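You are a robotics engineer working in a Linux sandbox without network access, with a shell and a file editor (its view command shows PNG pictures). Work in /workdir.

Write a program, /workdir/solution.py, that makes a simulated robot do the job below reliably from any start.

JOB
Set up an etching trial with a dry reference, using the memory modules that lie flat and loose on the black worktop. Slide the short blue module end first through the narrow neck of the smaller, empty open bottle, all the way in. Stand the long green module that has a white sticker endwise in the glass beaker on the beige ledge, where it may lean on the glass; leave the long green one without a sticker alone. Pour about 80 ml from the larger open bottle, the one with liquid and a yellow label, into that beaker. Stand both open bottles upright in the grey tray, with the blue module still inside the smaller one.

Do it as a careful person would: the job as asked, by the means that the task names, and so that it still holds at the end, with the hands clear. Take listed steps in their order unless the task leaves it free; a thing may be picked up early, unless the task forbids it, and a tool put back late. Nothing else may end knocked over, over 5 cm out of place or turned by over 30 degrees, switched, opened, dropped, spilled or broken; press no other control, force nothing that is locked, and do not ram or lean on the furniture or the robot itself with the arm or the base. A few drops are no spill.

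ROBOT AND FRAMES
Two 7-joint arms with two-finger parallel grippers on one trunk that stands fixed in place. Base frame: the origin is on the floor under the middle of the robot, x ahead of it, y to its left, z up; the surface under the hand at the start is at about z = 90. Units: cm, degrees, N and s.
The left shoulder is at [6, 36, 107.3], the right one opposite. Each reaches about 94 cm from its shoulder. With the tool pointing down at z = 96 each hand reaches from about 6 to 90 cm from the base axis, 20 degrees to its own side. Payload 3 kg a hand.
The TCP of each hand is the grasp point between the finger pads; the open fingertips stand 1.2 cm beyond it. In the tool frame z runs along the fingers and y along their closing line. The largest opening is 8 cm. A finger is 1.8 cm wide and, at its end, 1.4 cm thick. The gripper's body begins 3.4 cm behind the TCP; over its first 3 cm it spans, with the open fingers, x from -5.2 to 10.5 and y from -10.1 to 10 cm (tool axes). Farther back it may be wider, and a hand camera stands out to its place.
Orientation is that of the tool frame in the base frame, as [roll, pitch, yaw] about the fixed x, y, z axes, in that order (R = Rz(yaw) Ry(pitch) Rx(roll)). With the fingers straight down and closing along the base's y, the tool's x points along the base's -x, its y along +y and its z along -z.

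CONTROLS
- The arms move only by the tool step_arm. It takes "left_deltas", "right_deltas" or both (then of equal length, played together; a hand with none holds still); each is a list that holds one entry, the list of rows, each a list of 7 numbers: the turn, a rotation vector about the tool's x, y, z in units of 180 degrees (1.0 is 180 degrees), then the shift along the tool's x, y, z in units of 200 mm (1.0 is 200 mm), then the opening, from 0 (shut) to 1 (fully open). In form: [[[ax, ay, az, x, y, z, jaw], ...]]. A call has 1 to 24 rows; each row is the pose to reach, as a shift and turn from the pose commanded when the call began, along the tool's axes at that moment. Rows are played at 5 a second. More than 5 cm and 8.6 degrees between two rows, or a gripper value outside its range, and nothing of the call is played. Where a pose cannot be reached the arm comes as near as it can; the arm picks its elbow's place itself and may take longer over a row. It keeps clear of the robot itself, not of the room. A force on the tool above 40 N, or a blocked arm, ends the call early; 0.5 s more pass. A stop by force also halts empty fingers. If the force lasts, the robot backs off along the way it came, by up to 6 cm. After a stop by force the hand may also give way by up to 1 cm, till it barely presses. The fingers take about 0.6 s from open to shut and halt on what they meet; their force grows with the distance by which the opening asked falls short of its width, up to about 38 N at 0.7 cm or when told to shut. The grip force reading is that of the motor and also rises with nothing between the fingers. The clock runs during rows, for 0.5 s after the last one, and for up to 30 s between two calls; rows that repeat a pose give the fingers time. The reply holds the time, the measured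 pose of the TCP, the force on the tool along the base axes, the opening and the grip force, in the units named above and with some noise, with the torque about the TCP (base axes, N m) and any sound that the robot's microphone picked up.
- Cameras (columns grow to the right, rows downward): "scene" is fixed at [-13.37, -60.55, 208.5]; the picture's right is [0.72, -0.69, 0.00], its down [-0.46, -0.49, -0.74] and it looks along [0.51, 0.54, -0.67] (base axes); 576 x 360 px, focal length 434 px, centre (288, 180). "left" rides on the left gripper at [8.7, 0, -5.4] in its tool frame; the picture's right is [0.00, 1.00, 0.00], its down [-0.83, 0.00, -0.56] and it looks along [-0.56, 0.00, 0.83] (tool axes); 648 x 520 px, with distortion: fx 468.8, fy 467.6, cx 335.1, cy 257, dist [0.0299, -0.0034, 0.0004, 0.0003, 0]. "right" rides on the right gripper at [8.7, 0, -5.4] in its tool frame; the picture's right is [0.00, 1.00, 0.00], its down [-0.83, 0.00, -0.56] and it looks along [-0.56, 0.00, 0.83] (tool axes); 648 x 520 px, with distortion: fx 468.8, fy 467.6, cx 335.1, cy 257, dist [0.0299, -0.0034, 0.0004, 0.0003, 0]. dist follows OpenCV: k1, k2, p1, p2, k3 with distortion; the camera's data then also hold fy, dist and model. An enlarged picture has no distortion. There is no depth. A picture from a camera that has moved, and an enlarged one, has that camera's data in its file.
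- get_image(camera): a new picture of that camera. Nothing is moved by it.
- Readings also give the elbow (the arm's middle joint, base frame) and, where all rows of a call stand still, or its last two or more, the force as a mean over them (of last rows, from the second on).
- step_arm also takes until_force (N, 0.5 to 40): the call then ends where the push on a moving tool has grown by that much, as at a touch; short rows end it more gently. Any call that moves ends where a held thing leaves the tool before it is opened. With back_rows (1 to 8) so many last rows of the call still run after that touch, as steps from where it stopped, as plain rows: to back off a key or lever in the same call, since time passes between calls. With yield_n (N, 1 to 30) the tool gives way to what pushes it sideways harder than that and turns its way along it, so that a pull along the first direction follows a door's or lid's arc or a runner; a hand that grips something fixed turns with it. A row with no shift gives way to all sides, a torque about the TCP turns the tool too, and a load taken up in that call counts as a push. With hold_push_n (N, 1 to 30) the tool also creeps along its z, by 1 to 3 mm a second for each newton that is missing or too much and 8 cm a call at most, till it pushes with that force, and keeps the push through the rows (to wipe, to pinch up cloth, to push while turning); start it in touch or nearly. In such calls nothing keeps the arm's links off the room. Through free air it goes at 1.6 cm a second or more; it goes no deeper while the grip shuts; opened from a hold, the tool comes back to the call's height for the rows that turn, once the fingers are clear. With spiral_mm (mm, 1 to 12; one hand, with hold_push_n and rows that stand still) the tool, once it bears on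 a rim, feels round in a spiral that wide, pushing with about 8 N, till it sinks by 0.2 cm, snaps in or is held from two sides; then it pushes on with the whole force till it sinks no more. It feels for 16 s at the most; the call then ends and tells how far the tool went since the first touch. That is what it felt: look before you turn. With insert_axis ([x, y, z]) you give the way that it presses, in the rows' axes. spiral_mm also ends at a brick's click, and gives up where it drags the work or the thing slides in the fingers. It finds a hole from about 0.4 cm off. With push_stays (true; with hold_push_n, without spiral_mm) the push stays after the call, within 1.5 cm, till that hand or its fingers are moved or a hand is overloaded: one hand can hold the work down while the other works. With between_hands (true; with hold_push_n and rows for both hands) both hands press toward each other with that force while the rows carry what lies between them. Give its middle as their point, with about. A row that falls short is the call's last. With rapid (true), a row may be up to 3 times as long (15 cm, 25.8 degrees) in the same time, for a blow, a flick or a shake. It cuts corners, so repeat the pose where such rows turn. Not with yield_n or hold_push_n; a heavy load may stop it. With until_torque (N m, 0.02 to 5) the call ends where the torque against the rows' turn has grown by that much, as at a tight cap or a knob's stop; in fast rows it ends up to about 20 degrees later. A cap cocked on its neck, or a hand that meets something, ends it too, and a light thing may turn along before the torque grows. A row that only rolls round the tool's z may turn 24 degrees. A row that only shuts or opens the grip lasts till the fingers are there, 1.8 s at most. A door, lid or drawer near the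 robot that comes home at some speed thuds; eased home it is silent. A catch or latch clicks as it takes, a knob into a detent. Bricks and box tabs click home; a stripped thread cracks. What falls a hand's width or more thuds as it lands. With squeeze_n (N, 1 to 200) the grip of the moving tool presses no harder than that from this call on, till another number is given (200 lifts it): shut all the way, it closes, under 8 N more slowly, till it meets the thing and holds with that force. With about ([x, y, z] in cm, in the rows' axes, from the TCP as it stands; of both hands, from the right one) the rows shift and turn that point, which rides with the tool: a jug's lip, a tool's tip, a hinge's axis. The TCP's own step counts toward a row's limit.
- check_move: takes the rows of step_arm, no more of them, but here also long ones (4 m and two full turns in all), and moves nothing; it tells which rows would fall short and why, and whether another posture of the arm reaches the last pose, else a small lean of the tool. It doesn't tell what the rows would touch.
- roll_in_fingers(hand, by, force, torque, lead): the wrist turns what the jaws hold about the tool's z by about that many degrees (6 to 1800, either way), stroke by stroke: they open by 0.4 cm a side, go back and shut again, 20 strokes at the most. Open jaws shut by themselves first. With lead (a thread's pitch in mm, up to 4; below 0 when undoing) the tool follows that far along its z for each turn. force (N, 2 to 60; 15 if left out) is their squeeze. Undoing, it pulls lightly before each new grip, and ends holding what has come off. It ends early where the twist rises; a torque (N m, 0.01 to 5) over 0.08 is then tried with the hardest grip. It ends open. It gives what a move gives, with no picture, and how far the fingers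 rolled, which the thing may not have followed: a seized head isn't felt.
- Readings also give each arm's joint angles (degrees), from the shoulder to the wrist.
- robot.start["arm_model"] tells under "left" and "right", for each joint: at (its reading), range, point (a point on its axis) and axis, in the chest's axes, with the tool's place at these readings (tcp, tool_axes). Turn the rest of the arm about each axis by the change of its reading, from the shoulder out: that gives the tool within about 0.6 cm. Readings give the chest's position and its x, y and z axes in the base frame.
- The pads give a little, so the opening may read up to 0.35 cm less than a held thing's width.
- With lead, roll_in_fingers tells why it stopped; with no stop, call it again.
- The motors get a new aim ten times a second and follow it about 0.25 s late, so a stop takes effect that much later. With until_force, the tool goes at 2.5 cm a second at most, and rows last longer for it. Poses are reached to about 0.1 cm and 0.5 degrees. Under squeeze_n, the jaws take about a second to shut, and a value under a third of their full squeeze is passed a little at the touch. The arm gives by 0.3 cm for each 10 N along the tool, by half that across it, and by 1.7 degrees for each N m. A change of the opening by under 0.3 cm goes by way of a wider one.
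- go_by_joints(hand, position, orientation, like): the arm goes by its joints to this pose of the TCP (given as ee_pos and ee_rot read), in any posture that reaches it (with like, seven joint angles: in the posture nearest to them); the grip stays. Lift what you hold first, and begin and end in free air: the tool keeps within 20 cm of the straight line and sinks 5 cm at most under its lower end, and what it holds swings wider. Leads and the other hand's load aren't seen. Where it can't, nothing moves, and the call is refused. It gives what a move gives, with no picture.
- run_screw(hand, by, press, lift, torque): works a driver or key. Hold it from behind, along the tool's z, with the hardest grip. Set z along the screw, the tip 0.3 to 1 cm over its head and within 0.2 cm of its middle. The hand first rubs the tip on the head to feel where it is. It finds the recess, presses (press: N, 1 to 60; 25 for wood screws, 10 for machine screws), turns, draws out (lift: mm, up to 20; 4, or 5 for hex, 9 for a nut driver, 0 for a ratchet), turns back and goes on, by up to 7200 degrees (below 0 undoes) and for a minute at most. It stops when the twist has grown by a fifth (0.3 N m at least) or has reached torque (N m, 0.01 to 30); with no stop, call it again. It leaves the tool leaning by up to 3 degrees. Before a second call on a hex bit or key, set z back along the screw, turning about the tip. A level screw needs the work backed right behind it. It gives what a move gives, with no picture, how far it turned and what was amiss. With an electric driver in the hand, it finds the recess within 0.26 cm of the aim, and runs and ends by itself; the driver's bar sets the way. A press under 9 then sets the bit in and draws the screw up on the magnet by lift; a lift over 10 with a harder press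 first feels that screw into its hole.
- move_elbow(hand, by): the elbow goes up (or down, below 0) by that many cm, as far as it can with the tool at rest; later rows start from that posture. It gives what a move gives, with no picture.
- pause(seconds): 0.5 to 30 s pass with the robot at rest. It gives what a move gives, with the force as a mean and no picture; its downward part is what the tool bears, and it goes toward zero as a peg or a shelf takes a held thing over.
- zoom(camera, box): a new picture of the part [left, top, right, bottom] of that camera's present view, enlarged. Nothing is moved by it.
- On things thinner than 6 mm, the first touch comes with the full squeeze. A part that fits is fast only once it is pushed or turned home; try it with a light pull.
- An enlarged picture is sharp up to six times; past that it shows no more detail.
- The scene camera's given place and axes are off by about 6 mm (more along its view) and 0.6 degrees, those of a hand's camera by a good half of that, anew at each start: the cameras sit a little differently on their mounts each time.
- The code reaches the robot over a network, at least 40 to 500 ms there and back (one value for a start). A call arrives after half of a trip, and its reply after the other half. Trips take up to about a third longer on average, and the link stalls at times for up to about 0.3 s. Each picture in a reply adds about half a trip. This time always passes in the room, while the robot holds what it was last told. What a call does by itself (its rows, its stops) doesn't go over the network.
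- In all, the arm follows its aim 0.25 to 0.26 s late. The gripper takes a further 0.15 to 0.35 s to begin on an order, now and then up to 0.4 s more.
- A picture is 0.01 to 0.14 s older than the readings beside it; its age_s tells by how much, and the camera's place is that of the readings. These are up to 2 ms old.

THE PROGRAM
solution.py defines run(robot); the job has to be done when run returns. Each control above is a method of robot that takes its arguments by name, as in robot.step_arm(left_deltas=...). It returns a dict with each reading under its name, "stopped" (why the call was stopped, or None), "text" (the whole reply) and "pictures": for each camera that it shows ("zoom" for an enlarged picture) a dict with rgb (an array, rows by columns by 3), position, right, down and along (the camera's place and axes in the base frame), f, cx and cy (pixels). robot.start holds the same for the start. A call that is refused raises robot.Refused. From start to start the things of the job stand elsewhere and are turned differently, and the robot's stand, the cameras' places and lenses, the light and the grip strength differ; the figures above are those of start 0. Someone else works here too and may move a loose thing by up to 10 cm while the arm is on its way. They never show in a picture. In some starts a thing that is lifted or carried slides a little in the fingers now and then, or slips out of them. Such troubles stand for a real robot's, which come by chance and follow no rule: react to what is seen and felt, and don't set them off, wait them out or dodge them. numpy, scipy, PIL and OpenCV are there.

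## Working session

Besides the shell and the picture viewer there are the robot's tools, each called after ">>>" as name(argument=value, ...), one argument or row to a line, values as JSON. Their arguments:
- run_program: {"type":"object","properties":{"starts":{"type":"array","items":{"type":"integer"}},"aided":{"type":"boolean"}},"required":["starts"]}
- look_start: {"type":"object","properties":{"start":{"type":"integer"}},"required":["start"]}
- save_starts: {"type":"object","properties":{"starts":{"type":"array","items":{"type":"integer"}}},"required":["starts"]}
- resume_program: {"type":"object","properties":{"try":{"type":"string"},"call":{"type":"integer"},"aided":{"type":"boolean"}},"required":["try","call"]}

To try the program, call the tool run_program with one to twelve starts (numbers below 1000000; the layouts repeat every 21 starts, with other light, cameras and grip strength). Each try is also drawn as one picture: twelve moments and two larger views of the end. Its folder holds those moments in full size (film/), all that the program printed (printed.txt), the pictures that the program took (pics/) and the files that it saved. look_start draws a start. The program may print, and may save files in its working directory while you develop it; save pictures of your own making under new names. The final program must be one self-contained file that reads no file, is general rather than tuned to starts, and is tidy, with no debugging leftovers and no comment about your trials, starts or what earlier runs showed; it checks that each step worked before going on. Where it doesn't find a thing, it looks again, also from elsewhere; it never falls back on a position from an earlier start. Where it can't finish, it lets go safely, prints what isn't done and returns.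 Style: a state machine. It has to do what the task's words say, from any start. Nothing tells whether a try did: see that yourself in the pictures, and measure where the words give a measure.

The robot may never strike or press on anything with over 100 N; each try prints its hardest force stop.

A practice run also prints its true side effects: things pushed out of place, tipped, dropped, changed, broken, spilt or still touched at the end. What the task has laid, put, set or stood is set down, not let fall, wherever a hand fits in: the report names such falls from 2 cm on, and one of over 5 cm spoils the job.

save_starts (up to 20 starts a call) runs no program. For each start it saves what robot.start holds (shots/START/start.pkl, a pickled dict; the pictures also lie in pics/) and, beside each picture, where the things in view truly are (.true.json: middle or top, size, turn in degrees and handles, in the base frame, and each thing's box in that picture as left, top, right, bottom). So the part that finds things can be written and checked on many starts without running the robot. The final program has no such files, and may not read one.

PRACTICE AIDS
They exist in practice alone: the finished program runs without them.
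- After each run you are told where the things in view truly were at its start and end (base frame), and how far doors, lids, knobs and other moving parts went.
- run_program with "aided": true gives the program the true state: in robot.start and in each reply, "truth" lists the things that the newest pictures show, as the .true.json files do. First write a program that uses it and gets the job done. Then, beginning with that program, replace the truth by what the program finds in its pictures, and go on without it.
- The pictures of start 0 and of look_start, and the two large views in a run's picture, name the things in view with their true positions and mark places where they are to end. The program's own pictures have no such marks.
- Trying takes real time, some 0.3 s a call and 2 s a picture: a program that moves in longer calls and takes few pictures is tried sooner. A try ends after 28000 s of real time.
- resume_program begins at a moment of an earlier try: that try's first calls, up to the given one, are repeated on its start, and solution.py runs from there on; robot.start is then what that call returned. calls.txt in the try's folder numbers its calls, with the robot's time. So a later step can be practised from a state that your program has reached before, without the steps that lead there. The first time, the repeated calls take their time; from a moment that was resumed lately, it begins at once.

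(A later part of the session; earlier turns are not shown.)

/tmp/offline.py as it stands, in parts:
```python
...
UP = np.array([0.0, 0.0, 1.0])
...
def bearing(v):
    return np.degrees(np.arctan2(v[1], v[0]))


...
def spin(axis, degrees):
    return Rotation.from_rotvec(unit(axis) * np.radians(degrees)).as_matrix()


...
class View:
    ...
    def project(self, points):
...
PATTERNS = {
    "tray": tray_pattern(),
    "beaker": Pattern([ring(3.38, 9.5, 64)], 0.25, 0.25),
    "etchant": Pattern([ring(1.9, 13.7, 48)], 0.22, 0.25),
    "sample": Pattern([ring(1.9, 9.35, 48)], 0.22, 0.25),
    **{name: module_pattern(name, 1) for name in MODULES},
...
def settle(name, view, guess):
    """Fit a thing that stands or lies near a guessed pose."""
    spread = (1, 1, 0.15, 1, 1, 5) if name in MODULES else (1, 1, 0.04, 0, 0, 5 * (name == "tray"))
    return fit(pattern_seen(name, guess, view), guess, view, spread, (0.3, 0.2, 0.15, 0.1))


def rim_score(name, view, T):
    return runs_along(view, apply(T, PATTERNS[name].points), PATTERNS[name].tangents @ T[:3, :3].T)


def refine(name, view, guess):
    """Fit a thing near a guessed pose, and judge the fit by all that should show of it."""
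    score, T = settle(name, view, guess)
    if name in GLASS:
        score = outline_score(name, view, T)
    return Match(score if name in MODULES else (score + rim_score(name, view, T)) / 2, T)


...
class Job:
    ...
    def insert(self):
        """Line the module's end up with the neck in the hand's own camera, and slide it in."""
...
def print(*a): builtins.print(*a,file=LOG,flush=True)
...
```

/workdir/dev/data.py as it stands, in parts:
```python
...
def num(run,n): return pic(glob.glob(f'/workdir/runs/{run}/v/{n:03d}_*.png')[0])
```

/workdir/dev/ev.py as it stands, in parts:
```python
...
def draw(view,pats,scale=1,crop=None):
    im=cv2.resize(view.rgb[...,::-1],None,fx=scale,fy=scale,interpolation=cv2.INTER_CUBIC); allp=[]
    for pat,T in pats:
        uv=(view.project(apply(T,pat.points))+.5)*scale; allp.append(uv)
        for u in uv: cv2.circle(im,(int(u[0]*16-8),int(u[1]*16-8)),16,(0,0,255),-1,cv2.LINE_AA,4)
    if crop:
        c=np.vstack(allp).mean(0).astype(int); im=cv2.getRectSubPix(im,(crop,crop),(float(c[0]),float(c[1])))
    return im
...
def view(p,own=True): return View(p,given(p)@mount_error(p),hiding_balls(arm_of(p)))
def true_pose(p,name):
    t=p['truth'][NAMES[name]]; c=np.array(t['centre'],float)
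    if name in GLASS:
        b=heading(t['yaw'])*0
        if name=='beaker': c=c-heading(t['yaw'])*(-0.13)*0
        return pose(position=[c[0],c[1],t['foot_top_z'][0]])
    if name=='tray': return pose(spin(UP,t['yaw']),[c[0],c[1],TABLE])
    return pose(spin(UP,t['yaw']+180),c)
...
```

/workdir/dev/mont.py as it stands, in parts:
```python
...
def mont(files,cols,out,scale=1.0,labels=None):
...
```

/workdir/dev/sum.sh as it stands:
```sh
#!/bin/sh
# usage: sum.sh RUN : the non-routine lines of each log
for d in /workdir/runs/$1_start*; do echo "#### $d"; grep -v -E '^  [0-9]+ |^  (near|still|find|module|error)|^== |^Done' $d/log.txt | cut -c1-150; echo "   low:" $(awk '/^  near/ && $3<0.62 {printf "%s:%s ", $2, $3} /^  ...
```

>>> run_program(
  starts=[211,213,223,226,214,217,219,221,224,227],
  aided=true,
)

```text
start 211: the program ran to its end; ended at 638 s after 215 calls; force stops 0; side effects: none; picture: runs/022_start211/film.png
truly, at the start (base frame, cm): laptop memory module middle [58.6, -10.7, 90.5], turned 72.0 degrees; sample bottle top [35.1, -22.0, 90.4], turned 43.0 degrees; column stand middle [88.9, 16.9, 118.0], turned -90.0 degrees; memory module middle [60.1, -9.0, 90.2], turned -99.0 degrees; beaker top [44.8, 18.8, 90.4], turned -91.0 degrees; etchant bottle middle [31.7, 20.1, 96.8], turned -165.0 degrees; lab beaker middle [44.8, 19.0, 94.7], turned -91.0 degrees; laptop tray middle [27.8, 0.8, 91.6], turned 89.0 degrees; sample bottle middle [35.1, -22.0, 94.7], turned 43.0 degrees; bluish PTFE tubing middle [71.9, 21.5, 105.7]; luer collar middle [74.6, 19.6, 108.0], turned -150.0 degrees; luer socket middle [75.1, 18.7, 108.1], turned -150.0 degrees; white vent plug middle [70.8, 14.8, 103.4], turned -90.0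 degrees; thin PTFE tubing middle [79.6, 11.3, 116.0]; white vent plug middle [70.0, 20.0, 101.4], turned -90.0 degrees; bluish PTFE tubing middle [72.9, 11.7, 105.7]
truly, at the end (base frame, cm): laptop memory module middle [27.9, 5.8, 94.2], turned -59.0 degrees; sample bottle top [28.0, 5.5, 90.8], turned 43.0 degrees; column stand middle [88.9, 16.9, 118.0], turned -90.0 degrees; memory module middle [45.5, 17.6, 96.6], turned -60.0 degrees; beaker top [44.8, 18.8, 90.4], turned -91.0 degrees; etchant bottle middle [28.0, -3.2, 97.2], turned 136.0 degrees; lab beaker middle [44.8, 19.0, 94.7], turned -91.0 degrees; laptop tray middle [27.8, 0.8, 91.6], turned 89.0 degrees; sample bottle middle [28.0, 5.5, 95.1], turned 43.0 degrees; pump plug middle [45.7, -52.7, 107.0], turned -90.0 degrees; blue ported cap middle [71.7, 14.1, 97.6], turned -90.0 degrees; blue ported cap middle [71.4, 20.0, 96.6], turned -90.0 degrees; memory module middle [63.8, 19.0, 93.3], turned -116.0 degrees; pump speed dial middle [79.1, -15.5, 108.0], turned to 129.6 degrees (shut 0.0, open 270.0)
truly, parts that move: pump speed dial turns from 0 (shut) to 270 (open) degrees: 129.6 at the start, 129.6 to 129.6 on the way, 129.6 at the end; white tube clamp turns from 0 (shut) to 60 (open) degrees: -0 at the start, -0 to -0 on the way, -0 at the end; tube clamp catch slides from 0 (shut) to 5 (open) mm: -0 at the start, -0 to -0 on the way, -0 at the end; hood light switch turns from -14 (shut) to 14 (open) degrees: 14 at the start, 14 to 14 on the way, 14 at the end; fan switch turns from -14 (shut) to 14 (open) degrees: 14 at the start, 14 to 14 on the way, 14 at the end; pump rotor turns from 0 (shut) to 360 (open) degrees: -0 at the start, -0 to -0 on the way, -0 at the end

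start 213: the program ran to its end; ended at 586 s after 207 calls; force stops 0; side effects: none; picture: runs/022_start213/film.png
truly, at the start (base frame, cm): laptop memory module middle [58.6, -5.7, 90.5], turned 72.0 degrees; sample bottle top [42.4, -27.1, 90.4], turned 135.0 degrees; column stand middle [88.9, 21.9, 118.0], turned -90.0 degrees; memory module middle [60.1, -4.0, 90.2], turned -99.0 degrees; beaker top [41.9, -2.9, 90.4], turned 177.0 degrees; etchant bottle middle [40.7, 20.9, 96.8], turned -13.0 degrees; lab beaker middle [42.1, -2.9, 94.7], turned 177.0 degrees; laptop tray middle [27.4, -6.9, 91.6], turned 87.0 degrees; sample bottle middle [42.4, -27.1, 94.7], turned 135.0 degrees; luer socket middle [72.1, 5.2, 114.5], turned -91.0 degrees; luer collar middle [72.1, 5.5, 113.6], turned -91.0 degrees; pump plug middle [45.7, -47.7, 107.0], turned -90.0 degrees; thick silicone tubing middle [72.7, 7.4, 108.7]; thin PTFE tubing middle [79.6, 16.3, 116.0]; thin PTFE tubing middle [74.5, -1.9, 115.4]; luer socket middle [74.5, 14.4, 107.0], turned -145.0 degrees
truly, at the end (base frame, cm): laptop memory module middle [26.6, -11.2, 94.2], turned -122.0 degrees; column stand middle [88.9, 21.9, 118.0], turned -90.0 degrees; memory module middle [42.8, -3.1, 96.3], turned -23.0 degrees; beaker top [41.9, -2.9, 90.4], turned 177.0 degrees; etchant bottle middle [28.1, -3.4, 97.2], turned -164.0 degrees; lab beaker middle [42.1, -2.9, 94.7], turned 177.0 degrees; laptop tray middle [27.4, -6.9, 91.6], turned 87.0 degrees; sample bottle middle [26.8, -11.5, 95.1], turned -179.0 degrees; pump plug middle [45.7, -47.7, 107.0], turned -90.0 degrees; thin PTFE tubing middle [79.6, 16.3, 116.0]; blue ported cap middle [71.7, 19.1, 97.6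], turned -90.0 degrees; blue ported cap middle [71.4, 25.0, 96.6], turned -90.0 degrees; memory module middle [63.8, 24.0, 93.3], turned -116.0 degrees
truly, parts that move: pump speed dial turns from 0 (shut) to 270 (open) degrees: 129.6 at the start, 129.6 to 129.6 on the way, 129.6 at the end; white tube clamp turns from 0 (shut) to 60 (open) degrees: -0 at the start, -0 to -0 on the way, -0 at the end; pump rotor turns from 0 (shut) to 360 (open) degrees: -0 at the start, -0 to -0 on the way, -0 at the end; tube clamp catch slides from 0 (shut) to 5 (open) mm: -0 at the start, -0 to -0 on the way, -0 at the end; pump power switch turns from -14 (shut) to 14 (open) degrees: 14 at the start, 14 to 14 on the way, 14 at the end; max key slides from 0 (shut) to 2 (open) mm: -0 at the start, -0 to -0 on the way, -0 at the end

start 223: the program ran to its end; ended at 582 s after 189 calls; force stops 0; side effects: none; picture: runs/022_start223/film.png
truly, at the start (base frame, cm): laptop memory module middle [63.6, -5.7, 90.5], turned 72.0 degrees; column stand middle [93.9, 21.9, 118.0], turned -90.0 degrees; memory module middle [65.1, -4.0, 90.2], turned -99.0 degrees; beaker top [51.0, 12.1, 90.4], turned 102.0 degrees; etchant bottle middle [48.8, 24.3, 96.8], turned -142.0 degrees; lab beaker middle [51.0, 11.9, 94.7], turned 102.0 degrees; laptop tray middle [34.8, 1.8, 91.6], turned 71.0 degrees; sample bottle middle [43.5, -27.3, 94.7], turned 23.0 degrees; luer socket middle [80.7, -9.1, 110.2], turned -86.0 degrees; luer collar middle [80.6, -9.7, 109.2], turned -86.0 degrees; thin PTFE tubing middle [79.5, -1.9, 115.4]; thick silicone tubing middle [79.6, -13.0, 102.3]; pump speed dial middle [84.1, -10.5, 108.0], turned to 129.6 degrees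 (shut 0.0, open 270.0); pump plug middle [50.7, -47.7, 107.0], turned -90.0 degrees; luer socket middle [77.1, 5.2, 114.5], turned -91.0 degrees; pump power switch middle [83.5, -10.7, 104.7], turned to 14.0 degrees (shut -14.0, open 14.0)
truly, at the end (base frame, cm): laptop memory module middle [37.2, 6.4, 94.2], turned 54.0 degrees; sample bottle top [37.0, 6.4, 90.8], turned 158.0 degrees; column stand middle [93.9, 21.9, 118.0], turned -90.0 degrees; memory module middle [51.7, 11.9, 96.2], turned -18.0 degrees; beaker top [51.0, 12.1, 90.4], turned 102.0 degrees; etchant bottle middle [33.7, -1.9, 97.2], turned -157.0 degrees; lab beaker middle [51.0, 11.9, 94.7], turned 102.0 degrees; laptop tray middle [34.8, 1.8, 91.6], turned 71.0 degrees; sample bottle middle [37.0, 6.4, 95.1], turned 158.0 degrees; pump plug middle [50.7, -47.7, 107.0], turned -90.0 degrees; memory module middle [68.8, 24.0, 93.3], turned -116.0 degrees; pump speed dial middle [84.1, -10.5, 108.0], turned to 129.6 degrees (shut 0.0, open 270.0)
truly, parts that move: pump speed dial turns from 0 (shut) to 270 (open) degrees: 129.6 at the start, 129.6 to 129.6 on the way, 129.6 at the end; pump power switch turns from -14 (shut) to 14 (open) degrees: 14 at the start, 14 to 14 on the way, 14 at the end; max key slides from 0 (shut) to 2 (open) mm: -0 at the start, -0 to -0 on the way, -0 at the end; white tube clamp turns from 0 (shut) to 60 (open) degrees: -0 at the start, -0 to -0 on the way, -0 at the end; pump rotor turns from 0 (shut) to 360 (open) degrees: -0 at the start, -0 to -0 on the way, -0 at the end; tube clamp catch slides from 0 (shut) to 5 (open) mm: -0 at the start, -0 to -0 on the way, -0 at the end; zero key slides from 0 (shut) to 2 (open) mm: -0 at the start, -0 to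 -0 on the way, -0 at the end; reverse key slides from 0 (shut) to 2 (open) mm: -0 at the start, -0 to -0 on the way, -0 at the end

start 226: the program ran to its end; ended at 182 s after 119 calls; force stops 0; side effects: none; picture: runs/022_start226/film.png
truly, at the start (base frame, cm): laptop memory module middle [68.6, -10.7, 90.5], turned 72.0 degrees; column stand middle [98.9, 16.9, 118.0], turned -90.0 degrees; memory module middle [70.1, -9.0, 90.2], turned -99.0 degrees; etchant bottle middle [45.9, 14.6, 96.8], turned 6.0 degrees; lab beaker middle [58.6, 14.3, 94.7], turned 153.0 degrees; laptop tray middle [40.7, -8.1, 91.6], turned -82.0 degrees; sample bottle middle [55.1, -27.3, 94.7], turned -105.0 degrees; pump plug middle [55.7, -52.7, 107.0], turned -90.0 degrees; bluish PTFE tubing middle [81.9, 21.5, 105.7]; white vent plug middle [80.8, 14.8, 103.4], turned -90.0 degrees; luer collar middle [84.6, 19.6, 108.0], turned -150.0 degrees; white vent plug middle [80.0, 19.9, 101.4], turned -90.0 degrees; luer socket middle [85.1, 18.7, 108.1], turned -150.0 degrees; bluish PTFE tubing middle [82.9, 11.7, 105.7]; luer socket middle [84.5, 9.4, 107.0], turned -145.0 degrees; thick silicone tubing middle [82.7, 2.4, 108.7]
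truly, at the end (base frame, cm): laptop memory module middle [68.5, -10.7, 90.5], turned 71.0 degrees; column stand middle [98.9, 16.9, 118.0], turned -90.0 degrees; memory module middle [69.6, -8.7, 90.2], turned -100.0 degrees; beaker top [58.4, 14.4, 90.4], turned 153.0 degrees; etchant bottle middle [45.9, 14.6, 96.8], turned 6.0 degrees; lab beaker middle [58.6, 14.3, 94.7], turned 153.0 degrees; laptop tray middle [40.7, -8.1, 91.6], turned -82.0 degrees; sample bottle middle [55.1, -27.3, 94.7], turned -105.0 degrees; thick silicone tubing middle [80.4, -11.9, 96.9]; white tube clamp middle [84.8, -11.9, 98.8], turned to -0.0 degrees (shut 0.0, open 60.0); memory module middle [73.3, -6.4, 90.1], turned -99.0 degrees; luer collar middle [83.2, -2.5, 100.7], turned -94.0 degrees; pump rotor middle [84.7, -11.6, 96.1], turned to -0.0 degrees (shut 0.0, open 360.0); pump speed dial middle [89.1, -15.5, 108.0], turned to 129.6 degrees (shut 0.0, open 270.0); thin PTFE tubing middle [78.2, 2.3, 97.2]; tube clamp catch middle [85.8, -6.8, 97.7], slid to -0.0 (shut 0.0, open 0.5)
truly, parts that move: pump speed dial turns from 0 (shut) to 270 (open) degrees: 129.6 at the start, 129.6 to 129.6 on the way, 129.6 at the end; white tube clamp turns from 0 (shut) to 60 (open) degrees: -0 at the start, -0 to -0 on the way, -0 at the end; pump rotor turns from 0 (shut) to 360 (open) degrees: -0 at the start, -0 to -0 on the way, -0 at the end; tube clamp catch slides from 0 (shut) to 5 (open) mm: -0 at the start, -0 to -0 on the way, -0 at the end; pump power switch turns from -14 (shut) to 14 (open) degrees: 14 at the start, 14 to 14 on the way, 14 at the end; max key slides from 0 (shut) to 2 (open) mm: -0 at the start, -0 to -0 on the way, -0 at the end; zero key slides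 from 0 (shut) to 2 (open) mm: -0 at the start, -0 to -0 on the way, -0 at the end

start 214: the program ran to its end; ended at 840 s after 275 calls; force stops 0; side effects: none; picture: runs/022_start214/film.png
truly, at the start (base frame, cm): laptop memory module middle [58.6, -20.7, 90.5], turned 72.0 degrees; sample bottle top [42.4, -19.4, 90.4], turned 66.0 degrees; column stand middle [88.9, 6.9, 118.0], turned -90.0 degrees; memory module middle [60.1, -19.0, 90.2], turned -99.0 degrees; beaker top [48.5, 6.5, 90.4], turned -59.0 degrees; etchant bottle middle [27.7, 16.7, 96.8], turned 82.0 degrees; lab beaker middle [48.4, 6.7, 94.7], turned -59.0 degrees; laptop tray middle [29.6, -10.0, 91.6], turned -84.0 degrees; sample bottle middle [42.4, -19.4, 94.7], turned 66.0 degrees; luer socket middle [75.7, -24.1, 110.2], turned -86.0 degrees; luer collar middle [75.6, -24.6, 109.2], turned -86.0 degrees; thin PTFE tubing middle [74.5, -16.9, 115.4]; pump speed dial middle [79.1, -25.5, 108.0], turned to 129.6 degrees (shut 0.0, open 270.0); bluish PTFE tubing middle [71.9, 11.5, 105.7]; thick silicone tubing middle [74.6, -28.0, 102.3]; luer collar middle [74.6, 9.6, 108.0], turned -150.0 degrees
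truly, at the end (base frame, cm): laptop memory module middle [42.7, -19.3, 93.8], turned 99.0 degrees; sample bottle top [42.5, -19.4, 90.4], turned 67.0 degrees; column stand middle [88.9, 6.9, 118.0], turned -90.0 degrees; memory module middle [49.3, 6.5, 96.3], turned 1.0 degrees; beaker top [48.5, 6.5, 90.4], turned -59.0 degrees; etchant bottle middle [29.1, -6.3, 97.2], turned 104.0 degrees; lab beaker middle [48.4, 6.7, 94.7], turned -59.0 degrees; laptop tray middle [29.6, -10.0, 91.6], turned -84.0 degrees; sample bottle middle [42.5, -19.4, 94.7], turned 67.0 degrees; memory module middle [63.3, -16.3, 90.1], turned -99.0 degrees; thick silicone tubing middle [70.4, -21.8, 96.9]; thin PTFE tubing middle [68.2, -7.7, 97.2]; luer collar middle [72.1, -9.5, 113.6], turned -91.0 degrees; flow cell middle [66.8, -2.8, 94.3], turned -112.0 degrees; thick silicone tubing middle [71.9, -12.3, 93.7]; white tube clamp middle [74.8, -21.9, 98.8], turned to -0.0 degrees (shut 0.0, open 60.0)
truly, parts that move: pump speed dial turns from 0 (shut) to 270 (open) degrees: 129.6 at the start, 129.6 to 129.6 on the way, 129.6 at the end; pump power switch turns from -14 (shut) to 14 (open) degrees: 14 at the start, 14 to 14 on the way, 14 at the end; max key slides from 0 (shut) to 2 (open) mm: -0 at the start, -0 to -0 on the way, -0 at the end; white tube clamp turns from 0 (shut) to 60 (open) degrees: -0 at the start, -0 to -0 on the way, -0 at the end; tube clamp catch slides from 0 (shut) to 5 (open) mm: -0 at the start, -0 to -0 on the way, -0 at the end; hood light switch turns from -14 (shut) to 14 (open) degrees: 14 at the start, 14 to 14 on the way, 14 at the end; fan switch turns from -14 (shut) to 14 (open) degrees: 14 at the start, 14 to 14 on the way, 14 at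 the end; pump rotor turns from 0 (shut) to 360 (open) degrees: -0 at the start, -0 to -0 on the way, -0 at the end

start 217: the program ran to its end; ended at 717 s after 212 calls; force stops 0; side effects: none; picture: runs/022_start217/film.png
truly, at the start (base frame, cm): laptop memory module middle [63.6, -5.7, 90.5], turned 72.0 degrees; column stand middle [93.9, 21.9, 118.0], turned -90.0 degrees; memory module middle [65.1, -4.0, 90.2], turned -99.0 degrees; etchant bottle middle [42.7, 24.6, 96.8], turned -7.0 degrees; lab beaker middle [53.3, 15.5, 94.7], turned 1.0 degrees; laptop tray middle [40.9, 6.1, 91.6], turned 93.0 degrees; sample bottle middle [54.6, -20.0, 94.7], turned -32.0 degrees; bluish PTFE tubing middle [76.9, 26.5, 105.7]; luer collar middle [79.6, 24.6, 108.0], turned -150.0 degrees; luer socket middle [80.1, 23.7, 108.1], turned -150.0 degrees; white vent plug middle [75.0, 25.0, 101.4], turned -90.0 degrees; white vent plug middle [75.8, 19.8, 103.4], turned -90.0 degrees; bluish PTFE tubing middle [77.9, 16.7, 105.7]; blue ported cap middle [76.4, 25.0, 96.6], turned -90.0 degrees; blue ported cap middle [76.7, 19.1, 97.6], turned -90.0 degrees; thin PTFE tubing middle [84.6, 16.3, 116.0]
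truly, at the end (base frame, cm): laptop memory module middle [40.7, 11.4, 94.2], turned 153.0 degrees; column stand middle [93.9, 21.9, 118.0], turned -90.0 degrees; memory module middle [54.3, 15.6, 96.3], turned 5.0 degrees; beaker top [53.5, 15.5, 90.4], turned 1.0 degrees; etchant bottle middle [40.6, 2.1, 97.2], turned -83.0 degrees; lab beaker middle [53.3, 15.5, 94.7], turned 1.0 degrees; laptop tray middle [40.9, 6.1, 91.6], turned 93.0 degrees; sample bottle middle [40.8, 11.2, 95.1], turned 103.0 degrees; pump plug middle [50.7, -47.7, 107.0], turned -90.0 degrees; memory module middle [68.8, 24.0, 93.3], turned -116.0 degrees
truly, parts that move: white tube clamp turns from 0 (shut) to 60 (open) degrees: -0 at the start, -0 to -0 on the way, -0 at the end

start 219: the program ran to its end; ended at 659 s after 219 calls; force stops 0; side effects: none; picture: runs/022_start219/film.png
truly, at the start (base frame, cm): laptop memory module middle [58.6, -10.7, 90.5], turned 72.0 degrees; sample bottle top [39.5, -22.4, 90.4], turned -151.0 degrees; column stand middle [88.9, 16.9, 118.0], turned -90.0 degrees; memory module middle [60.1, -9.0, 90.2], turned -99.0 degrees; etchant bottle middle [40.6, 17.3, 96.8], turned 145.0 degrees; lab beaker middle [44.4, -8.9, 94.7], turned -44.0 degrees; laptop tray middle [30.0, -6.0, 91.6], turned -90.0 degrees; sample bottle middle [39.5, -22.4, 94.7], turned -151.0 degrees; luer socket middle [72.1, 0.3, 114.5], turned -91.0 degrees; luer collar middle [72.1, 0.5, 113.6], turned -91.0 degrees; thick silicone tubing middle [72.7, 2.4, 108.7]; pump plug middle [45.7, -52.7, 107.0], turned -90.0 degrees; bluish PTFE tubing middle [72.9, 11.7, 105.7]; thin PTFE tubing middle [74.5, -6.9, 115.4]; thin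 PTFE tubing middle [79.6, 11.3, 116.0]; luer socket middle [74.5, 9.4, 107.0], turned -145.0 degrees
truly, at the end (base frame, cm): laptop memory module middle [29.9, -10.2, 94.2], turned -67.0 degrees; sample bottle top [30.1, -10.5, 90.8], turned -151.0 degrees; column stand middle [88.9, 16.9, 118.0], turned -90.0 degrees; memory module middle [45.2, -9.4, 96.3], turned -30.0 degrees; beaker top [44.5, -9.0, 90.4], turned -44.0 degrees; etchant bottle middle [30.2, -2.2, 97.2], turned 85.0 degrees; lab beaker middle [44.4, -8.9, 94.7], turned -44.0 degrees; laptop tray middle [30.0, -6.0, 91.6], turned -90.0 degrees; sample bottle middle [30.1, -10.5, 95.1], turned -151.0 degrees; pump plug middle [45.7, -52.7, 107.0], turned -90.0 degrees; thin PTFE tubing middle [79.6, 11.3, 116.0]; luer collar middle [75.4, 6.2, 107.8], turned -145.0 degrees; blue ported cap middle [71.6, 14.2, 97.6], turned -90.0 degrees; thin PTFE tubing middle [83.8, 17.1, 117.0]; blue ported cap middle [71.3, 20.0, 96.6], turned -90.0 degrees; memory module middle [63.8, 19.1, 93.3], turned -116.0 degrees
truly, parts that move: pump speed dial turns from 0 (shut) to 270 (open) degrees: 129.6 at the start, 129.6 to 129.6 on the way, 129.6 at the end; white tube clamp turns from 0 (shut) to 60 (open) degrees: -0 at the start, -0 to -0 on the way, -0 at the end; pump rotor turns from 0 (shut) to 360 (open) degrees: -0 at the start, -0 to -0 on the way, -0 at the end; tube clamp catch slides from 0 (shut) to 5 (open) mm: -0 at the start, -0 to -0 on the way, -0 at the end; hood light switch turns from -14 (shut) to 14 (open) degrees: 14 at the start, 14 to 14 on the way, 14 at the end; fan switch turns from -14 (shut) to 14 (open) degrees: 14 at the start, 14 to 14 on the way, 14 at the end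; zero key slides from 0 (shut) to 2 (open) mm: -0 at the start, -0 to -0 on the way, -0 at the end

start 221: the program ran to its end; ended at 610 s after 207 calls; force stops 0; side effects: none; picture: runs/022_start221/film.png
truly, at the start (base frame, cm): laptop memory module middle [58.6, -0.7, 90.5], turned 72.0 degrees; sample bottle top [44.0, 5.7, 90.4], turned 113.0 degrees; column stand middle [88.9, 26.9, 118.0], turned -90.0 degrees; memory module middle [60.1, 1.0, 90.2], turned -99.0 degrees; beaker top [47.1, 23.7, 90.4], turned 168.0 degrees; etchant bottle middle [37.3, 25.7, 96.8], turned 90.0 degrees; lab beaker middle [47.3, 23.7, 94.7], turned 168.0 degrees; laptop tray middle [27.9, 2.8, 91.6], turned 100.0 degrees; sample bottle middle [44.0, 5.7, 94.7], turned 113.0 degrees; thin PTFE tubing middle [74.5, 3.1, 115.4]; luer socket middle [75.7, -4.1, 110.2], turned -86.0 degrees; luer collar middle [75.6, -4.6, 109.2], turned -86.0 degrees; bluish PTFE tubing middle [71.9, 31.5, 105.7]; pump speed dial middle [79.1, -5.5, 108.0], turned to 129.6 degrees (shut 0.0, open 270.0); thick silicone tubing middle [72.7, 12.4, 108.7]; thick silicone tubing middle [74.6, -8.0, 102.3]
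truly, at the end (base frame, cm): laptop memory module middle [27.1, 7.0, 94.2], turned 77.0 degrees; sample bottle top [27.1, 6.8, 90.8], turned 112.0 degrees; column stand middle [88.9, 26.9, 118.0], turned -90.0 degrees; memory module middle [47.3, 23.0, 96.3], turned -71.0 degrees; beaker top [47.1, 23.7, 90.4], turned 168.0 degrees; etchant bottle middle [28.6, -0.7, 97.2], turned 44.0 degrees; lab beaker middle [47.3, 23.7, 94.7], turned 168.0 degrees; laptop tray middle [27.9, 2.8, 91.6], turned 100.0 degrees; sample bottle middle [27.1, 6.8, 95.1], turned 112.0 degrees; pump plug middle [45.7, -42.7, 107.0], turned -90.0 degrees; blue ported cap middle [71.6, 24.2, 97.6], turned -90.0 degrees; blue ported cap middle [71.3, 30.0, 96.6], turned -90.0 degrees; memory module middle [63.8, 29.1, 93.3], turned -116.0 degrees
truly, parts that move: pump speed dial turns from 0 (shut) to 270 (open) degrees: 129.6 at the start, 129.6 to 129.6 on the way, 129.6 at the end; white tube clamp turns from 0 (shut) to 60 (open) degrees: -0 at the start, -0 to -0 on the way, -0 at the end; tube clamp catch slides from 0 (shut) to 5 (open) mm: -0 at the start, -0 to -0 on the way, -0 at the end; pump rotor turns from 0 (shut) to 360 (open) degrees: -0 at the start, -0 to -0 on the way, -0 at the end

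start 224: the program ran to its end; ended at 534 s after 175 calls; force stops 0; side effects: none; picture: runs/022_start224/film.png
truly, at the start (base frame, cm): laptop memory module middle [68.6, -5.7, 90.5], turned 72.0 degrees; sample bottle top [43.3, -9.1, 90.4], turned 111.0 degrees; column stand middle [98.9, 21.9, 118.0], turned -90.0 degrees; memory module middle [70.1, -4.0, 90.2], turned -99.0 degrees; etchant bottle middle [36.0, 30.1, 96.8], turned 164.0 degrees; lab beaker middle [57.6, 12.9, 94.7], turned 65.0 degrees; laptop tray middle [42.1, 10.3, 91.6], turned 93.0 degrees; sample bottle middle [43.3, -9.1, 94.7], turned 111.0 degrees; pump plug middle [55.7, -47.7, 107.0], turned -90.0 degrees; thin PTFE tubing middle [84.5, -1.9, 115.4]; luer socket middle [85.7, -9.1, 110.2], turned -86.0 degrees; bluish PTFE tubing middle [81.9, 26.5, 105.7]; luer collar middle [85.6, -9.7, 109.2], turned -86.0 degrees; white vent plug middle [80.8, 19.8, 103.4], turned -90.0 degrees; white vent plug middle [80.0, 24.9, 101.4], turned -90.0 degrees; luer collar middle [84.6, 24.6, 108.0], turned -150.0 degrees
truly, at the end (base frame, cm): laptop memory module middle [42.2, 6.0, 94.2], turned -117.0 degrees; sample bottle top [42.1, 5.8, 90.8], turned 79.0 degrees; column stand middle [98.9, 21.9, 118.0], turned -90.0 degrees; memory module middle [58.4, 12.8, 96.2], turned -25.0 degrees; beaker top [57.7, 13.1, 90.4], turned 65.0 degrees; etchant bottle middle [42.0, 14.2, 97.2], turned -136.0 degrees; lab beaker middle [57.6, 12.9, 94.7], turned 65.0 degrees; laptop tray middle [42.1, 10.3, 91.6], turned 93.0 degrees; sample bottle middle [42.1, 5.8, 95.1], turned 79.0 degrees; pump plug middle [55.7, -47.7, 107.0], turned -90.0 degrees
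truly, parts that move: pump speed dial turns from 0 (shut) to 270 (open) degrees: 129.6 at the start, 129.6 to 129.6 on the way, 129.6 at the end; white tube clamp turns from 0 (shut) to 60 (open) degrees: -0 at the start, -0 to -0 on the way, -0 at the end; tube clamp catch slides from 0 (shut) to 5 (open) mm: -0 at the start, -0 to -0 on the way, -0 at the end; pump rotor turns from 0 (shut) to 360 (open) degrees: -0 at the start, -0 to -0 on the way, -0 at the end

start 227: the program ran to its end; ended at 579 s after 188 calls; force stops 0; side effects: none; picture: runs/022_start227/film.png
truly, at the start (base frame, cm): laptop memory module middle [63.6, -0.7, 90.5], turned 72.0 degrees; sample bottle top [54.0, -26.2, 90.4], turned -106.0 degrees; column stand middle [93.9, 26.9, 118.0], turned -90.0 degrees; memory module middle [65.1, 1.0, 90.2], turned -99.0 degrees; beaker top [54.5, 35.4, 90.4], turned -134.0 degrees; etchant bottle middle [43.7, 28.7, 96.8], turned 170.0 degrees; lab beaker middle [54.6, 35.5, 94.7], turned -134.0 degrees; laptop tray middle [35.2, 6.9, 91.6], turned 17.0 degrees; sample bottle middle [54.0, -26.2, 94.7], turned -106.0 degrees; thin PTFE tubing middle [79.5, 3.1, 115.4]; bluish PTFE tubing middle [76.9, 31.5, 105.7]; luer collar middle [79.6, 29.6, 108.0], turned -150.0 degrees; luer socket middle [80.1, 28.7, 108.1], turned -150.0 degrees; white vent plug middle [75.8, 24.8, 103.4], turned -90.0 degrees; thin PTFE tubing middle [84.6, 21.3, 116.0]; bluish PTFE tubing middle [77.9, 21.7, 105.7]
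truly, at the end (base frame, cm): laptop memory module middle [30.6, 5.7, 94.2], turned -15.0 degrees; sample bottle top [30.9, 5.6, 90.8], turned -31.0 degrees; column stand middle [93.9, 26.9, 118.0], turned -90.0 degrees; memory module middle [55.1, 34.8, 96.3], turned -40.0 degrees; beaker top [54.5, 35.3, 90.4], turned -134.0 degrees; etchant bottle middle [38.6, 8.4, 97.2], turned 124.0 degrees; lab beaker middle [54.6, 35.5, 94.7], turned -134.0 degrees; laptop tray middle [35.2, 6.9, 91.6], turned 17.0 degrees; sample bottle middle [30.9, 5.6, 95.1], turned -31.0 degrees; thin PTFE tubing middle [84.6, 21.3, 116.0]; blue ported cap middle [76.7, 24.1, 97.6], turned -90.0 degrees; pump plug middle [50.7, -42.7, 107.0], turned -90.0 degrees; blue ported cap middle [76.4, 30.0, 96.6], turned -90.0 degrees; memory module middle [68.8, 29.0, 93.3], turned -116.0 degrees
truly, parts that move: white tube clamp turns from 0 (shut) to 60 (open) degrees: -0 at the start, -0 to -0 on the way, -0 at the end; tube clamp catch slides from 0 (shut) to 5 (open) mm: -0 at the start, -0 to -0 on the way, -0 at the end
```

```bash
cd /workdir; dev/sum.sh 022
```

```text
#### /workdir/runs/022_start211
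At 86.5 degrees 40 ml have been poured.
At 91.1 degrees 76 ml have been poured.
STOW: the tray is not where it was
The job is done.
END real 1789
   low: module:0.71 tray:0.43
#### /workdir/runs/022_start213
At 86.5 degrees 37 ml have been poured.
At 91.5 degrees 77 ml have been poured.
The job is done.
END real 1602
   low: neck:0.56 neck:0.51 neck:0.57 module:0.81 module:0.72
#### /workdir/runs/022_start214
INSERT: the right arm stopped: stopped in row 8 (right hand): the held thing left the tool; the commanded pose is now the measured one
STAND: the right arm stopped: stopped in row 8 (right hand): the held thing left the tool; the commanded pose is now the measured one
At 86.5 degrees 52 ml have been poured.
At 89.7 degrees 86 ml have been poured.
  REFUSED go_by_joints right [ 21.7 -19.6 149.7] [ 43. -36. -25. 108.  64. 128.  60.] it found no way there; nothing moved
STOW: the tray is not where it was
STOW: the tray is not where it was
STOW: the tray is not where it was
STOW: the tray is not where it was
STOW: the tray is not where it was
STOW: the tray is not where it was
Not done: the small bottle into the tray
END real 2114
   low: neck:0.54 neck:0.58 module:0.69 tray:0.58 tray:0.59 tray:0.57 tray:0.58 tray:0.57 tray:0.58
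#### /workdir/runs/022_start217
At 86.5 degrees 46 ml have been poured.
At 90.4 degrees 77 ml have been poured.
The job is done.
END real 1782
   low: module:0.71 module:0.84 beaker:0.50
#### /workdir/runs/022_start219
At 86.5 degrees 39 ml have been poured.
At 91.2 degrees 78 ml have been poured.
STOW: the tray is not where it was
STOW: the tray is not where it was
The job is done.
END real 1729
   low: neck:0.61 module:0.82 tray:0.59 tray:0.61
#### /workdir/runs/022_start221
At 86.5 degrees 43 ml have been poured.
At 90.8 degrees 71 ml have been poured.
At 91.8 degrees 76 ml have been poured.
The job is done.
END real 1687
   low: neck:0.60 neck:0.55 module:0.77
#### /workdir/runs/022_start223
At 86.5 degrees 41 ml have been poured.
At 91.0 degrees 82 ml have been poured.
The job is done.
END real 1663
   low: module:0.83
#### /workdir/runs/022_start224
At 86.5 degrees 37 ml have been poured.
At 91.4 degrees 79 ml have been poured.
The job is done.
END real 1375
   low:
#### /workdir/runs/022_start226
INSERT: the sample is not where it was
INSERT: the sample is not where it was
INSERT: the sample is not where it was
INSERT: the sample is not where it was
INSERT: the sample is not where it was
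INSERT: the sample is not where it was
Not done: the blue module into the small bottle; the green module into the beaker; 80 ml into the beaker; the large bottle into the tray; the small bo
END real 428
   low: neck:0.52 neck:0.52 neck:0.43 neck:0.40 neck:0.41 neck:0.40 neck:0.60 neck:0.36 neck:0.60 neck:0.47 neck:0.50 neck:0.30 neck:0.47 neck:0.60 neck:0.54 neck:0.41
#### /workdir/runs/022_start227
At 86.5 degrees 38 ml have been poured.
At 91.3 degrees 79 ml have been poured.
The job is done.
END real 1509
   low: beaker:0.60
```

```bash
cd /workdir; grep -v -E '^  [0-9]+ ' runs/022_start226/log.txt | sed -n 12,75p | cut -c1-110; ls runs/022_start226/v | grep png | grep insert | tr '\n' ' '; ls runs/022_start214/v | grep png | grep stow | tr '\n' ' '
```

```text
== insert real 143
  module 0.98 [-0.01  0.07 -0.01] [-0.19 -0.53 -0.5 ]
  near neck 0.52 [-0.04  0.2   0.02]
  error [-1.45  0.12 -0.15] 0.7937892192016434
  module 0.98 [ 0.   -0.01  0.02] [-0.29  0.03 -0.03]
  near neck 0.52 [-0.03 -0.01  0.01]
  error [-0.5   0.06 -0.02] 0.38356818216098737
  module 0.98 [ 0.01 -0.    0.02] [-0.3  -0.44  0.01]
  near neck 0.43 [ 0.26 -0.3   0.03]
  error [ 0.07 -0.39  0.06] 0.412976045454043
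  module 0.96 [-0.02  0.03  0.03] [-0.32  0.42  0.01]
  near neck 0.40 [-0.08 -0.15  0.03]
INSERT: the sample is not where it was
== recover real 180
== survey real 183
  still sample 0.66 0.31
== insert real 194
  module 0.98 [ 0.02 -0.01 -0.05] [-0.56 -0.38 -0.02]
  near neck 0.66 [-0.45 -0.09 -0.  ]
  error [-1.51  0.27  0.3 ] 0.7124398725933914
  module 0.98 [-0.01 -0.03  0.01] [0.01 0.92 0.04]
  near neck 0.67 [-0.01 -0.03 -0.  ]
  error [-0.54 -0.01  0.14] 1.2186293643616861
  module 0.98 [ 0.01  0.03 -0.03] [ 0.34 -0.57 -0.09]
  near neck 0.41 [ 0.38 -0.    0.  ]
INSERT: the sample is not where it was
== recover real 218
== survey real 221
  still sample 0.68 0.53
== insert real 230
  module 0.97 [0.02 0.   0.02] [-0.39 -0.78  0.03]
  near neck 0.64 [-0.    0.07  0.  ]
  error [-1.48  0.05 -0.21] 1.080487071924543
  module 0.98 [-0.04 -0.03 -0.02] [ 0.18  0.93 -0.03]
  near neck 0.67 [-0.01 -0.08  0.01]
  error [-0.48  0.03  0.24] 0.9086287191587019
  module 0.98 [ 0.03 -0.06  0.03] [-0.13  0.26 -0.  ]
  near neck 0.40 [ 0.35 -0.03  0.04]
INSERT: the sample is not where it was
== recover real 251
== survey real 254
  still sample 0.67 0.54
== insert real 262
  module 0.98 [-0.05  0.07 -0.05] [-0.42 -0.58  0.05]
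  near neck 0.60 [-0.    0.07 -0.01]
  error [-1.35 -0.15 -0.06] 0.8020700670506087
  module 0.98 [ 0.07 -0.04  0.02] [ 1.19  1.01 -0.02]
  near neck 0.36 [ 0.53 -0.05 -0.01]
INSERT: the sample is not where it was
== recover real 283
== survey real 286
  still sample 0.66 0.55
== insert real 299
  module 0.98 [-0.04  0.03  0.05] [-0.64 -0.51 -0.2 ]
  near neck 0.60 [-0.   -0.   -0.01]
  error [-1.33 -0.18 -0.18] 0.9729173592808332
  module 0.98 [-0.01  0.03  0.02] [-0.23  0.12 -0.  ]
  near neck 0.65 [-0.01 -0.05 -0.  ]
  error [-0.6   0.05  0.14] 0.24255819007360152
  module 0.98 [ 0.04 -0.04 -0.06] [0.47 0.   0.07]
  near neck 0.47 [ 0.36 -0.02  0.02]
  error [-0.01 -0.23 -0.23] 0.5529935328498512
  module 0.98 [-0.03  0.02  0.04] [-0.94 -1.02 -0.06]
  near neck 0.50 [-0.01  0.    0.04]
034_insert_r.png 036_insert_r.png 038_insert_r.png 040_insert_r.png 049_insert_r.png 051_insert_r.png 053_insert_r.png 062_insert_r.png 064_insert_r.png 066_insert_r.png 075_insert_r.png 077_insert_r.png 086_insert_r.png 088_insert_r.png 090_insert_r.png 092_insert_r.png 094_insert_r.png 103_insert_r.png 105_insert_r.png 107_insert_r.png 109_insert_r.png 111_insert_r.png 191_stow_rz.png 193_stow_rz.png 195_stow_rz.png 201_stow_l.png 228_stow_rz.png 237_stow_rz.png 245_stow_rz.png 253_stow_rz.png 260_stow_rz.png 268_stow_rz.png 
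```

```bash
cd /workdir; cat > /tmp/t3.py <<'E'
import sys; sys.path.insert(0,'dev')
from ev import *
ims=[]
for n in (34,38,49,53):
    p=num('022_start226',n); v=view(p); T=true_pose(p,'sample')
    print(n,rim_score('sample',v,T),(p['things']['sample']-T)[:3,3], (settle('sample',v,T).pose-T)[:3,3])
    ims.append(draw(v,[(PATTERNS['sample'],T)] if n in (38,) else []))
for n in (228,237):
    p=num('022_start214',n); v=view(p); T=true_pose(p,'tray')
    print(n,refine('tray',v,T).score,settle('tray',v,T).score,rim_score('tray',v,T))
    ims.append(draw(v,[(PATTERNS['tray'],T)]))
mont(ims,3,'viz/f22.png')
E
OMP_NUM_THREADS=1 timeout 500 python -u /tmp/t3.py
```

```text
34 0.6169488430023193 [0.06 0.04 0.03] [-0.08  0.04 -0.02]
38 0.5538633664449056 [-0.01  0.23  0.06] [0.34 0.04 0.04]
49 0.6571470101674398 [ 0.25 -0.07  0.09] [-0.13 -0.06 -0.02]
53 0.5167514483133951 [-0.21 -0.19  0.08] [ 0.36 -0.06  0.01]
228 0.557995976628484 0.6331812884356525 0.4653950768548089
237 0.5836573420344172 0.6768479733853727 0.4769976332380965
```

View /workdir/viz/f22.png

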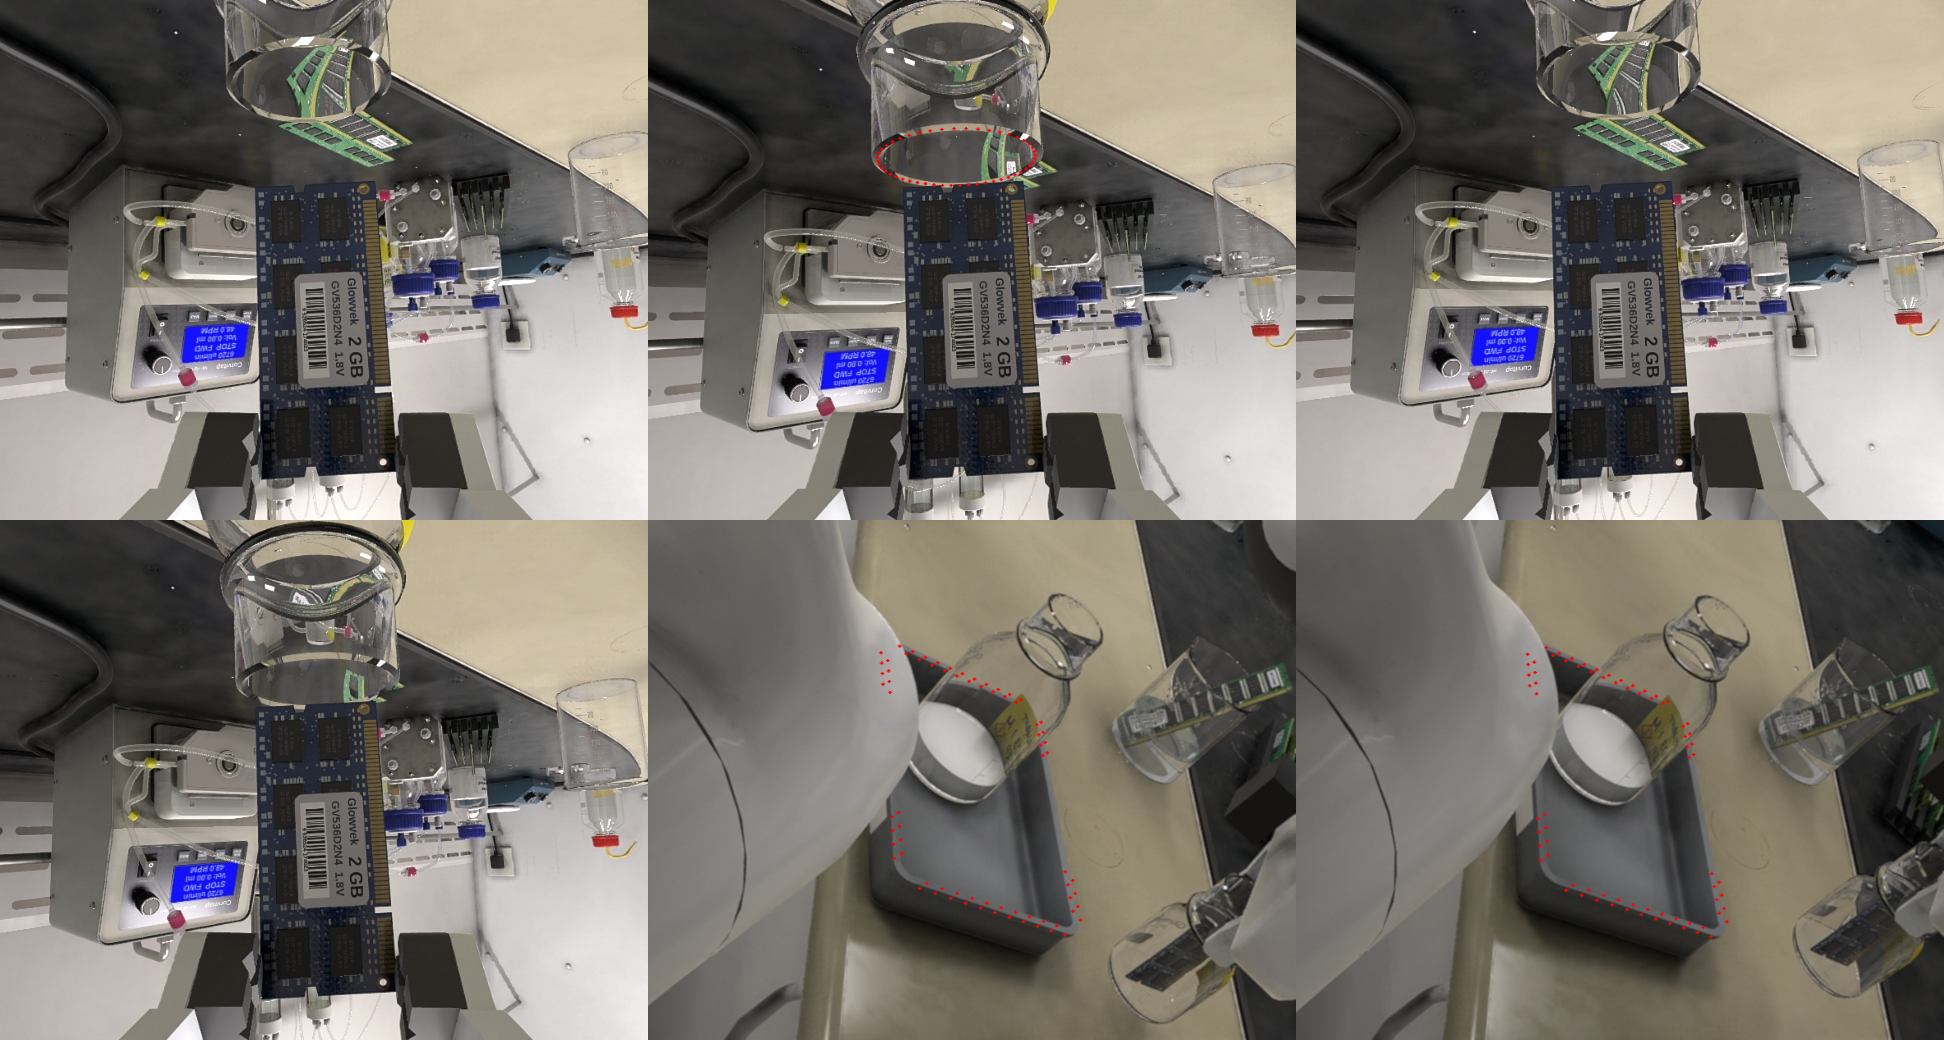

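```bash
cd /workdir; cat > /tmp/t4.py <<'E'
import sys; sys.path.insert(0,'dev')
from ev import *
ims=[]
for run,n in (('022_start226',34),('022_start226',53),('022_start213',None),('022_start224',None),('022_start214',None),('018_start112',None)):
    if n is None: n=int(sorted(glob.glob(f'runs/{run}/v/*insert*.png'))[1].split('/')[-1][:3])
    p=num(run,n); v=view(p); T=true_pose(p,'sample')
    s=100
    xs,ys=np.meshgrid(np.arange(-3,3,1/s),np.arange(3,-3,-1/s))
    R=spin(UP,bearing(T[:3,3]-v.position)-90)
    P=np.dstack([xs,ys,np.full(xs.shape,9.35)])@R.T+T[:3,3]
    im=cv2.remap(p['rgb'][...,::-1].copy(),v.project(P).astype(np.float32),None,cv2.INTER_CUBIC)
    for r in (1.65,2.03):
        for a in range(0,360,15): cv2.circle(im,(int(300+r*s*np.cos(np.radians(a))),int(300+r*s*np.sin(np.radians(a)))),2,(0,0,255),-1)
    ims.append(im)
mont(ims,3,'viz/necks.png')
for n in (228,237):
    p=num('022_start214',n); v=view(p); T=true_pose(p,'tray')
    print(n,(settle('tray',v,T).pose-T)[:3,3],(p['things']['tray']-T)[:3,3],v.position,Rotation.from_matrix(p['mount'][:3,:3]).as_rotvec(degrees=True),p['mount'][:3,3])
E
OMP_NUM_THREADS=1 timeout 500 python -u /tmp/t4.py; grep -E 'tray|^==' runs/022_start214/log.txt | tail -42 | cut -c1-100
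```

```text
228 [-0.1   0.13 -0.02] [-0.07 -0.05 -0.12] [  1.99 -57.57 131.9 ] [0.07 0.06 0.08] [ 0.06 -0.24  0.74]
237 [-0.13  0.11 -0.02] [-0.07 -0.05 -0.12] [  1.99 -57.47 131.91] [0.07 0.06 0.08] [ 0.06 -0.24  0.74]
  near tray 0.95 [-0.01 -0.04 -0.01]
  near tray 0.91 [ 0.    0.01 -0.01]
Done: the large bottle into the tray.
== survey real 1602
  still tray 0.94 0.08
== pick_bottle real 1638
== stow real 1766
  near tray 0.58 [-0.13  0.23 -0.03]
STOW: the tray is not where it was
== recover real 1784
== survey real 1791
  still tray 0.85 0.07
== stow real 1812
  near tray 0.59 [ 0.01  0.28 -0.02]
STOW: the tray is not where it was
== recover real 1851
== survey real 1851
  still tray 0.86 0.06
== stow real 1876
  near tray 0.57 [ 0.02  0.27 -0.02]
STOW: the tray is not where it was
== recover real 1911
== survey real 1911
  still tray 0.86 0.07
== stow real 1935
  near tray 0.58 [ 0.03  0.26 -0.01]
STOW: the tray is not where it was
== recover real 1972
== survey real 1972
  still tray 0.86 0.04
== stow real 1994
  near tray 0.57 [ 0.04  0.31 -0.01]
STOW: the tray is not where it was
== recover real 2028
== survey real 2028
  still tray 0.86 0.07
== stow real 2050
  near tray 0.58 [ 0.03  0.3  -0.01]
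STOW: the tray is not where it was
== recover real 2084
== give_up real 2084
Not done: the small bottle into the tray
```

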